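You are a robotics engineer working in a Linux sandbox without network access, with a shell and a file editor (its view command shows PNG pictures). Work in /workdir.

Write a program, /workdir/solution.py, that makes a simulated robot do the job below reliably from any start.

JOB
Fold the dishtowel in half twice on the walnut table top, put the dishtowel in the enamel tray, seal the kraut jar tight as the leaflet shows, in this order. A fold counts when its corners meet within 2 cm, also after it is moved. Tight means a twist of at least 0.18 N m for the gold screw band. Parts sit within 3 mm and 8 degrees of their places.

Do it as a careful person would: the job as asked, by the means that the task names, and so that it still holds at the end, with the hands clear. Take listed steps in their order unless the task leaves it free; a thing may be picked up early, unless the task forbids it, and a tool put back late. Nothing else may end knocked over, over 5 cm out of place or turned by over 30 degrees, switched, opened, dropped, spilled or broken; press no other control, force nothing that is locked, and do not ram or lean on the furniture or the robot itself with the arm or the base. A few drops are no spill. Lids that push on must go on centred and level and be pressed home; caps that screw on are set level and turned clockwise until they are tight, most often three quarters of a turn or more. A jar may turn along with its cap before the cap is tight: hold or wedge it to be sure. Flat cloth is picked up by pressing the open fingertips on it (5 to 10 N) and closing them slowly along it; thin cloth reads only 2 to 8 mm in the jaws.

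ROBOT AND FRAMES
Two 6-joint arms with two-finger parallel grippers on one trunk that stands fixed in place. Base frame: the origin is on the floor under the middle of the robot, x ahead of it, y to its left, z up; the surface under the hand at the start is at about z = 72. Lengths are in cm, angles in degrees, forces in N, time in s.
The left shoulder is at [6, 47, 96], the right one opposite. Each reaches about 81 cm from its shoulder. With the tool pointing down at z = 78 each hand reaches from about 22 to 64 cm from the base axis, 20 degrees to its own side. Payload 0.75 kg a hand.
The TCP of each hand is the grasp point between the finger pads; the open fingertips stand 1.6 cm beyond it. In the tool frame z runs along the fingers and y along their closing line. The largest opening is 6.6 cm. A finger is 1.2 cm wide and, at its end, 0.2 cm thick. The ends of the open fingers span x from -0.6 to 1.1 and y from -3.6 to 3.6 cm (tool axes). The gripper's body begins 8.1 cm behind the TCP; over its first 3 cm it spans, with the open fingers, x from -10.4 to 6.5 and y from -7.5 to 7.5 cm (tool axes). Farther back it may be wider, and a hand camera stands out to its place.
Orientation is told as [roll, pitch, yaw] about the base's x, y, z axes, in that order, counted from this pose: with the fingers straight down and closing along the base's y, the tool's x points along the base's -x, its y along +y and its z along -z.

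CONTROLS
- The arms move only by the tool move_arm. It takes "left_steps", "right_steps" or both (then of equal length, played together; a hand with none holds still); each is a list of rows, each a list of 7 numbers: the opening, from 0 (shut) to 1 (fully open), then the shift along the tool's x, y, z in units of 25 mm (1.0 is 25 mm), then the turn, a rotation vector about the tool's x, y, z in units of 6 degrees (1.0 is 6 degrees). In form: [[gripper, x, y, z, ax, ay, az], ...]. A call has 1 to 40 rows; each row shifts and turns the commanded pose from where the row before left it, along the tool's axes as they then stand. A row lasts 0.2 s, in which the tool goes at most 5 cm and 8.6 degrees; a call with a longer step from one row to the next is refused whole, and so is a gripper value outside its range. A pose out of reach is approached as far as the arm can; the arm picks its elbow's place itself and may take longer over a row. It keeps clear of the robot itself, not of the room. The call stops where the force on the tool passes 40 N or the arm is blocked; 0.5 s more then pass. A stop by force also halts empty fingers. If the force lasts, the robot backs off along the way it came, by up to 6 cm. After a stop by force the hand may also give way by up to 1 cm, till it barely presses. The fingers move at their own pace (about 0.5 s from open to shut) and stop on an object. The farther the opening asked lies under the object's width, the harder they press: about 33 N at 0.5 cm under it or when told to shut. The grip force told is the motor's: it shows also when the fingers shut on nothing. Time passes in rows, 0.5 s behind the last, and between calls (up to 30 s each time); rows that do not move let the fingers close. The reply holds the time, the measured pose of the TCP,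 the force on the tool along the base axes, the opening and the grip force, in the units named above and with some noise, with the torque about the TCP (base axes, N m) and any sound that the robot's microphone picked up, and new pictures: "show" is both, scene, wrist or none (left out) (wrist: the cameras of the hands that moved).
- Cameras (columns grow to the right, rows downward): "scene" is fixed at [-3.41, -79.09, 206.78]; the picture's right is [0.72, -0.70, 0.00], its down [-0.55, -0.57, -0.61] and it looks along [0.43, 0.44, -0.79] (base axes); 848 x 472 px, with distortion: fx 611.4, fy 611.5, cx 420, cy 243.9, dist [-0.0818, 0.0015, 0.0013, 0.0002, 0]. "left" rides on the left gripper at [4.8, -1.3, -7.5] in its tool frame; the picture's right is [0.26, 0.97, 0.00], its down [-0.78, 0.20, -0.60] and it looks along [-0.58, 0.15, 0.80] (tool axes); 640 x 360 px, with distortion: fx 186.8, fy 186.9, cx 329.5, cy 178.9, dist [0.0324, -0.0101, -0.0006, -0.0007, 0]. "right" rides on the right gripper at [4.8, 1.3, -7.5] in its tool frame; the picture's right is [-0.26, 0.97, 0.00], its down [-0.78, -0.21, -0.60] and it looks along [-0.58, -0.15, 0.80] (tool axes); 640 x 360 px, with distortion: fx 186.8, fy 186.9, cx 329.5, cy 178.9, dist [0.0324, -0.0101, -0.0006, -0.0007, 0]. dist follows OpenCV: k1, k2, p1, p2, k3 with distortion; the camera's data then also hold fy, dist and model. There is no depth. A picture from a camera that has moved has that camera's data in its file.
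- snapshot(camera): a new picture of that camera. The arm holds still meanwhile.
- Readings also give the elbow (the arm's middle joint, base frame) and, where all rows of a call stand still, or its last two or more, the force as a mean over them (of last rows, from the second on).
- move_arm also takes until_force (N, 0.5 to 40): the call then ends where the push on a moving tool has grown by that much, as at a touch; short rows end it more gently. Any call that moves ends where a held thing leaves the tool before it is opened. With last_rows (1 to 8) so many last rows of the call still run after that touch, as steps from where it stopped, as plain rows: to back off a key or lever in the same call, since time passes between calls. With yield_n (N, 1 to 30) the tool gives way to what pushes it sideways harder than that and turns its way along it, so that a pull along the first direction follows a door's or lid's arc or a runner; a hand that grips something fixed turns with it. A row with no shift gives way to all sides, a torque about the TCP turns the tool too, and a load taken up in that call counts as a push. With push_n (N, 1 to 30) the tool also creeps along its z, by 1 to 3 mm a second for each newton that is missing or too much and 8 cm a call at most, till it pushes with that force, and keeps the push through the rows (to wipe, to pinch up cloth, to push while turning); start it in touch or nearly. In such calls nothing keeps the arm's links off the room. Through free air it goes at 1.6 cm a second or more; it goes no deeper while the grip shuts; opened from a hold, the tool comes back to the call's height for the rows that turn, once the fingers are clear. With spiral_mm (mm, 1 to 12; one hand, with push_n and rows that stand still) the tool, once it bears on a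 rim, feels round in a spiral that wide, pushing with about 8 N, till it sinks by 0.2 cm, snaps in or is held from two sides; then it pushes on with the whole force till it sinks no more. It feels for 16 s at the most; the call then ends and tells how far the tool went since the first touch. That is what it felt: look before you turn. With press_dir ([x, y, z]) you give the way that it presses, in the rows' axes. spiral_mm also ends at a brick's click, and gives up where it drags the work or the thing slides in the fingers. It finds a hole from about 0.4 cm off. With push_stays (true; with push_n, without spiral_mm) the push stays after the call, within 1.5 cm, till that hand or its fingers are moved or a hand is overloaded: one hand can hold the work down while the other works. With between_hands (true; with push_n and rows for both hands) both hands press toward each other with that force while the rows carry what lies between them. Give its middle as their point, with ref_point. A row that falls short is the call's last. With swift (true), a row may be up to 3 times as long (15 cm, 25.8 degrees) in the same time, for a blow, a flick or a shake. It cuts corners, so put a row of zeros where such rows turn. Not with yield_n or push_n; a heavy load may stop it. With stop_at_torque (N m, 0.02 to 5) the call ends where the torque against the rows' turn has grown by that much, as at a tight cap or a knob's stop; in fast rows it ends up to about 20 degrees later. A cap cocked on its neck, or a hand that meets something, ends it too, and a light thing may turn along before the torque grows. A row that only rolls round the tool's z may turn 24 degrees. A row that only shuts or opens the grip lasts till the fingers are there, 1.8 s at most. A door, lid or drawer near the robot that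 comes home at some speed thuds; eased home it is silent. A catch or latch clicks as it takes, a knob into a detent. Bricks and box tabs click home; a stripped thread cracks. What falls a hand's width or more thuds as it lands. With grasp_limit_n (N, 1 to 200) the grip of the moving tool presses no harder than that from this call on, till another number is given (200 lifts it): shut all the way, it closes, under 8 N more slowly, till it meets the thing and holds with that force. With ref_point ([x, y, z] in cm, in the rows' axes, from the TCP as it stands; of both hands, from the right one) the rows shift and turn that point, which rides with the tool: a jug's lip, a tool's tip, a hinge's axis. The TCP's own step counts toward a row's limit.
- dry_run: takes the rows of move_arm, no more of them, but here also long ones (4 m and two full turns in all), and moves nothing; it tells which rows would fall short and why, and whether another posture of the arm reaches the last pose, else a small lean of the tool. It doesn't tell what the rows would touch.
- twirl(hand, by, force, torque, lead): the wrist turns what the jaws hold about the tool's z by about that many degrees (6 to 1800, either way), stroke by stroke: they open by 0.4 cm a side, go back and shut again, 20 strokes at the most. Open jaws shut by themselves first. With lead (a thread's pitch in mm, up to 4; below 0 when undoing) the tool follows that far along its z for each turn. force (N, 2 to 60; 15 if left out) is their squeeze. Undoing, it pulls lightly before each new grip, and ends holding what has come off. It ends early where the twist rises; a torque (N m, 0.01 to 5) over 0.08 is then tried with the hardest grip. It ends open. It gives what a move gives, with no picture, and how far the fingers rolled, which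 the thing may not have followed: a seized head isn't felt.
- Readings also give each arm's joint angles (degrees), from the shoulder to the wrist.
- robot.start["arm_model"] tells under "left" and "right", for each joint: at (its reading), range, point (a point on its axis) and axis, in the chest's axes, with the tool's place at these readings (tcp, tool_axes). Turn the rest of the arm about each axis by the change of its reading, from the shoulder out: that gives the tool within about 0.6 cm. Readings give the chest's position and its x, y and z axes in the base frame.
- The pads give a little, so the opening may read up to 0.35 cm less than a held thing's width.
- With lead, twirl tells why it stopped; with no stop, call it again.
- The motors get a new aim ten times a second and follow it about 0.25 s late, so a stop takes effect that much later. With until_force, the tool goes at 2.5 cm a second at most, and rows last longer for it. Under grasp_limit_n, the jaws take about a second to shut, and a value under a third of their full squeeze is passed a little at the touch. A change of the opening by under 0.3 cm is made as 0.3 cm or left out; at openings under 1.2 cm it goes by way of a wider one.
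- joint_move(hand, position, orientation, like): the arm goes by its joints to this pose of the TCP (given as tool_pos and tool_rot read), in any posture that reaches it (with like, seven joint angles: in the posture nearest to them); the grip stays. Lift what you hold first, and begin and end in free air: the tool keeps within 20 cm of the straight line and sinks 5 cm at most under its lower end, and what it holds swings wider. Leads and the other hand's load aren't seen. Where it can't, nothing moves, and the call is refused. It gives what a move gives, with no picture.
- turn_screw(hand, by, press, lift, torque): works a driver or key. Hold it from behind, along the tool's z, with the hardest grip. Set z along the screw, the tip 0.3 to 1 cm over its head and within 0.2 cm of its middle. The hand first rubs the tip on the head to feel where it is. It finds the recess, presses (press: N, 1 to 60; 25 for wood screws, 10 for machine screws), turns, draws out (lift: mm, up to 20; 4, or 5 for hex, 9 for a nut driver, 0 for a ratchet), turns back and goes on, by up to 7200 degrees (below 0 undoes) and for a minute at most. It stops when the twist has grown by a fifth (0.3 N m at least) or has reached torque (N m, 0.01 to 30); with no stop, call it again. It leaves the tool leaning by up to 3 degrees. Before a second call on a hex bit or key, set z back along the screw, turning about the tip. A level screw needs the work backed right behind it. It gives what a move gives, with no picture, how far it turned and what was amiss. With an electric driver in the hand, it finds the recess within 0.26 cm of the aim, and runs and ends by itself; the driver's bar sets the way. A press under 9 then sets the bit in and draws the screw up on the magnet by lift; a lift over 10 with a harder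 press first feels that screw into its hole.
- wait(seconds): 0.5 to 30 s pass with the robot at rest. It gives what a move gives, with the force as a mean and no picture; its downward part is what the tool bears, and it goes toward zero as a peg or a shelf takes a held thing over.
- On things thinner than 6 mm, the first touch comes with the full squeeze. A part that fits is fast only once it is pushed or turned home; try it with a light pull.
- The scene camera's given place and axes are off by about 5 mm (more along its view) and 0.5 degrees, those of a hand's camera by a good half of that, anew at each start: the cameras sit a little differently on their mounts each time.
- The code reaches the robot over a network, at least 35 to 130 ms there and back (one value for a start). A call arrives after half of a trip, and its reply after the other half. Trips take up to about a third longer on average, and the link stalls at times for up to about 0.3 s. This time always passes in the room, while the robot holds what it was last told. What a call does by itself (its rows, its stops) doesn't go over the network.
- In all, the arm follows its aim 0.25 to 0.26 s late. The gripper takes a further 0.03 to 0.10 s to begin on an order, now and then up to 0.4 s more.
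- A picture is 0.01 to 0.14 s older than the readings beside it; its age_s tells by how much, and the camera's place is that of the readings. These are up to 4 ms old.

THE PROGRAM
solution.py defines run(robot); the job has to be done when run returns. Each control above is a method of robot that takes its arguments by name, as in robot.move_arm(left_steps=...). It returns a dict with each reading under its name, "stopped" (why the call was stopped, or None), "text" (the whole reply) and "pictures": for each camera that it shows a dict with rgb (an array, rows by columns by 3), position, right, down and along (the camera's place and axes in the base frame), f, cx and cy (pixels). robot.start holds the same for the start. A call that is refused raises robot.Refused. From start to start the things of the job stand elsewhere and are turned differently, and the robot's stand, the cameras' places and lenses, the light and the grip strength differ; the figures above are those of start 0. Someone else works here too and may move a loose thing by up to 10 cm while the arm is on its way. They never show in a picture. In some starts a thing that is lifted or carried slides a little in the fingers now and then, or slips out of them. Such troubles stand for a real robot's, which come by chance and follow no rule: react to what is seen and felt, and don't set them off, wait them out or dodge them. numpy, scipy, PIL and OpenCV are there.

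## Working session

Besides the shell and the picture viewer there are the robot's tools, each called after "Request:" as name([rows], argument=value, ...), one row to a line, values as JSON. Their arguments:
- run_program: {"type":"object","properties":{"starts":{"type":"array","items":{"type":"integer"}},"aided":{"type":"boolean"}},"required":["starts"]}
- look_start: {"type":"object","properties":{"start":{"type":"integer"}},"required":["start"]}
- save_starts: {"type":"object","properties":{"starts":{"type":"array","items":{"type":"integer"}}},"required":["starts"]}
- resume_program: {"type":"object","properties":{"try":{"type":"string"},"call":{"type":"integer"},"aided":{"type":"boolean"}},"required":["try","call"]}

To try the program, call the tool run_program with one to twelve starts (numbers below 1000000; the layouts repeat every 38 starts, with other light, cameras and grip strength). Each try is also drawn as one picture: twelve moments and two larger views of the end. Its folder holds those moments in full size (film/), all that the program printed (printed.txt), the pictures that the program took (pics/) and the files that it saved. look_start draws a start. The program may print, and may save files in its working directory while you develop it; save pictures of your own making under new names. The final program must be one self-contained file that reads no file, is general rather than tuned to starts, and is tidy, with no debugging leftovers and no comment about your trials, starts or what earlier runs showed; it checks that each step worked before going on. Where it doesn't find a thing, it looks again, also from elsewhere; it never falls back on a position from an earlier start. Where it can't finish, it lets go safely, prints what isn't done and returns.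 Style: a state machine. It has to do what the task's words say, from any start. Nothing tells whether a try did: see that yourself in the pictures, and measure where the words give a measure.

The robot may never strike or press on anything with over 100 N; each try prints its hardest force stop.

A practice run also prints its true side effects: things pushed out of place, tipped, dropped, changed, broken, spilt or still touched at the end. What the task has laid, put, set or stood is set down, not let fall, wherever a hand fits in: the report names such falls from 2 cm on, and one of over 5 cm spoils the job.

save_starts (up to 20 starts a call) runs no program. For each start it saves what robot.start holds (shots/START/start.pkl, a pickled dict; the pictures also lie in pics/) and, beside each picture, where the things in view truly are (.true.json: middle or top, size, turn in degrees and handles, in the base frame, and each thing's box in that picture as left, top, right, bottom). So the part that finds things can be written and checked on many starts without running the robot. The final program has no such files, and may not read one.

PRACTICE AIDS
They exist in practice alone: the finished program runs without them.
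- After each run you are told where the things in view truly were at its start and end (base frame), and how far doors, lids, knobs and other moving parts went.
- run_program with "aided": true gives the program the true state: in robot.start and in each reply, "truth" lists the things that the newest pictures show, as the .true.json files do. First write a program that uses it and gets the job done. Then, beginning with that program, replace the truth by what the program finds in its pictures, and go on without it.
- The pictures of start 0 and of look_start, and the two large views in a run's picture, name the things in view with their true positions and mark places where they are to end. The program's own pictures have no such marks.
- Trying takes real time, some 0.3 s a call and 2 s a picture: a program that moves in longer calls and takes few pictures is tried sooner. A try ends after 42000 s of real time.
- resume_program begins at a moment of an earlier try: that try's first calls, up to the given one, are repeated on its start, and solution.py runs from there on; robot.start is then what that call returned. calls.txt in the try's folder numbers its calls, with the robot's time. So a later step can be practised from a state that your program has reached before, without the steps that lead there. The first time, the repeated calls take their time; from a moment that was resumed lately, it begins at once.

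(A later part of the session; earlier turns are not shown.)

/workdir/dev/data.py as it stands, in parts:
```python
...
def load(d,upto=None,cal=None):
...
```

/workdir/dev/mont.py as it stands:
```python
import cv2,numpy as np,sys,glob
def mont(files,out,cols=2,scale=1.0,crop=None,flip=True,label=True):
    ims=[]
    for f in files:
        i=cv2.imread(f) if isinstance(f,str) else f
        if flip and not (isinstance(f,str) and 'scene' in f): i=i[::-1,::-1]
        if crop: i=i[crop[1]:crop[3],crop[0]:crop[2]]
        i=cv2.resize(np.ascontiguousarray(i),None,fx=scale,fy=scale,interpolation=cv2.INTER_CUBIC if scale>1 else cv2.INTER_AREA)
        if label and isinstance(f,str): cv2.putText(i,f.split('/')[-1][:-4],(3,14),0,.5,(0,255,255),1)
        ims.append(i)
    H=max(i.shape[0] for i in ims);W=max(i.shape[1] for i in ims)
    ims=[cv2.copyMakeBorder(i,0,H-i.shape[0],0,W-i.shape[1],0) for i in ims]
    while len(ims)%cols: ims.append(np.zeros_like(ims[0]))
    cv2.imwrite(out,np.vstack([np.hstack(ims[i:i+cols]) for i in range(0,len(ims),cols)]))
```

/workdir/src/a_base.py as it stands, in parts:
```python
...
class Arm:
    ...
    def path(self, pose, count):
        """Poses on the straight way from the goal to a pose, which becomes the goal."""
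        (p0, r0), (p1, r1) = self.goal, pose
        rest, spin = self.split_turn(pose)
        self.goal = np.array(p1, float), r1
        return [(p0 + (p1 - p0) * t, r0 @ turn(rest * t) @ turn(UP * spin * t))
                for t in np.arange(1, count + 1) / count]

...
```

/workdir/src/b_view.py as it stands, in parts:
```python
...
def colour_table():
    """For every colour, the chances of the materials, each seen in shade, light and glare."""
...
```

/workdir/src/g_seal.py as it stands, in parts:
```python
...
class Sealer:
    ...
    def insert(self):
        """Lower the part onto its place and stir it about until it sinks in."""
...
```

View /workdir/v/a.png

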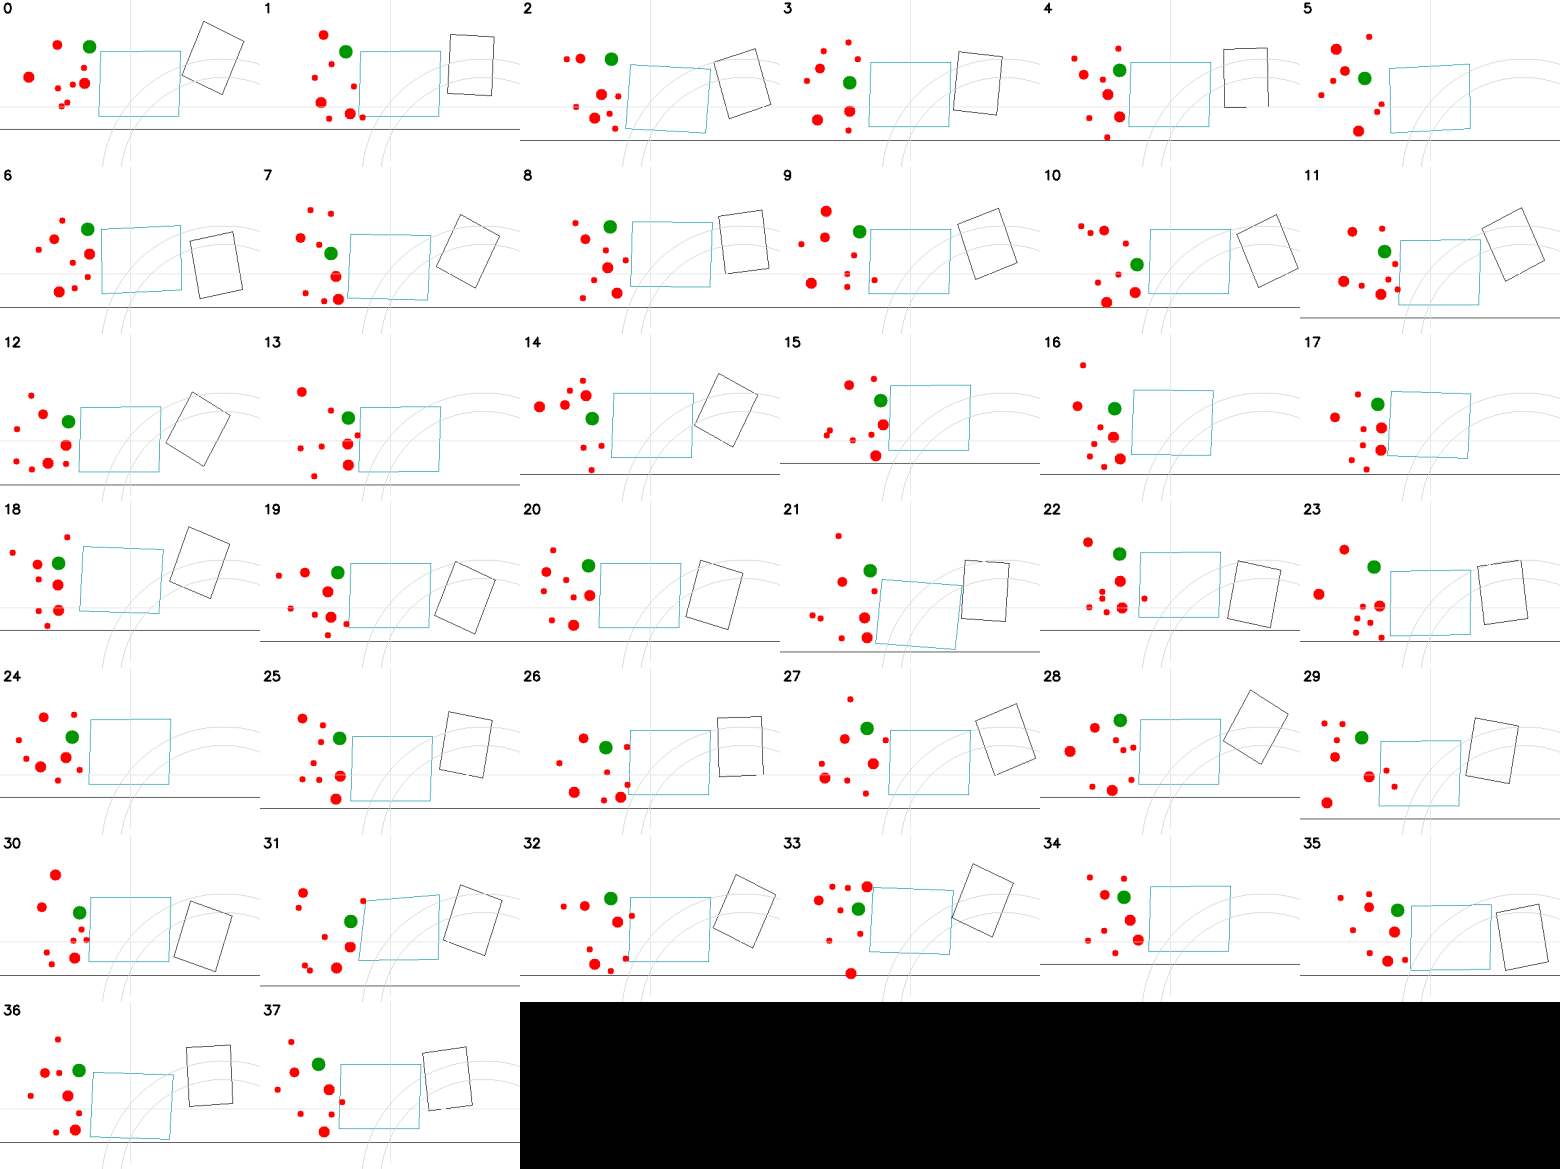

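```bash
cd /workdir; cat > /tmp/c.py <<'E'
import sys; sys.path.insert(0,'/workdir/dev'); sys.argv=['x']
from mock import *
from mont import mont
import cv2
ims=[]
for k,idx in ((0,8),(13,2),(2,5),(5,1),(6,8),(11,8),(14,9),(44,5),(3,6),(8,9)):
    f=sorted(glob.glob(f'/workdir/runs/029_start{k}/pics/*_right.png'))[idx]
    rgb=cv2.imread(f)[...,::-1].copy(); white=pickle.load(open(f'/workdir/dev/cal/{k}.v2','rb'))[0][1][3]
    b=cv2.GaussianBlur(rgb,(0,0),.8)/white
    L=colour_table()['towel'][tuple(np.moveaxis(np.minimum(b/5,51).astype(np.uint8),-1,0))]
    r,g,bl=np.moveaxis(b,-1,0); t=(np.minimum(g,bl)-r-np.maximum(np.abs(g-bl)-.15*g,0))/(g+20)
    T=np.clip((t-.03)/.1,0,1)
    ims+=[rgb[...,::-1],np.dstack([L*255,T*255,T*255]).astype(np.uint8)]
mont(ims,'/workdir/v/a.png',4,.62)
E
OMP_NUM_THREADS=1 python3 /tmp/c.py
```

```text
(no output)
```

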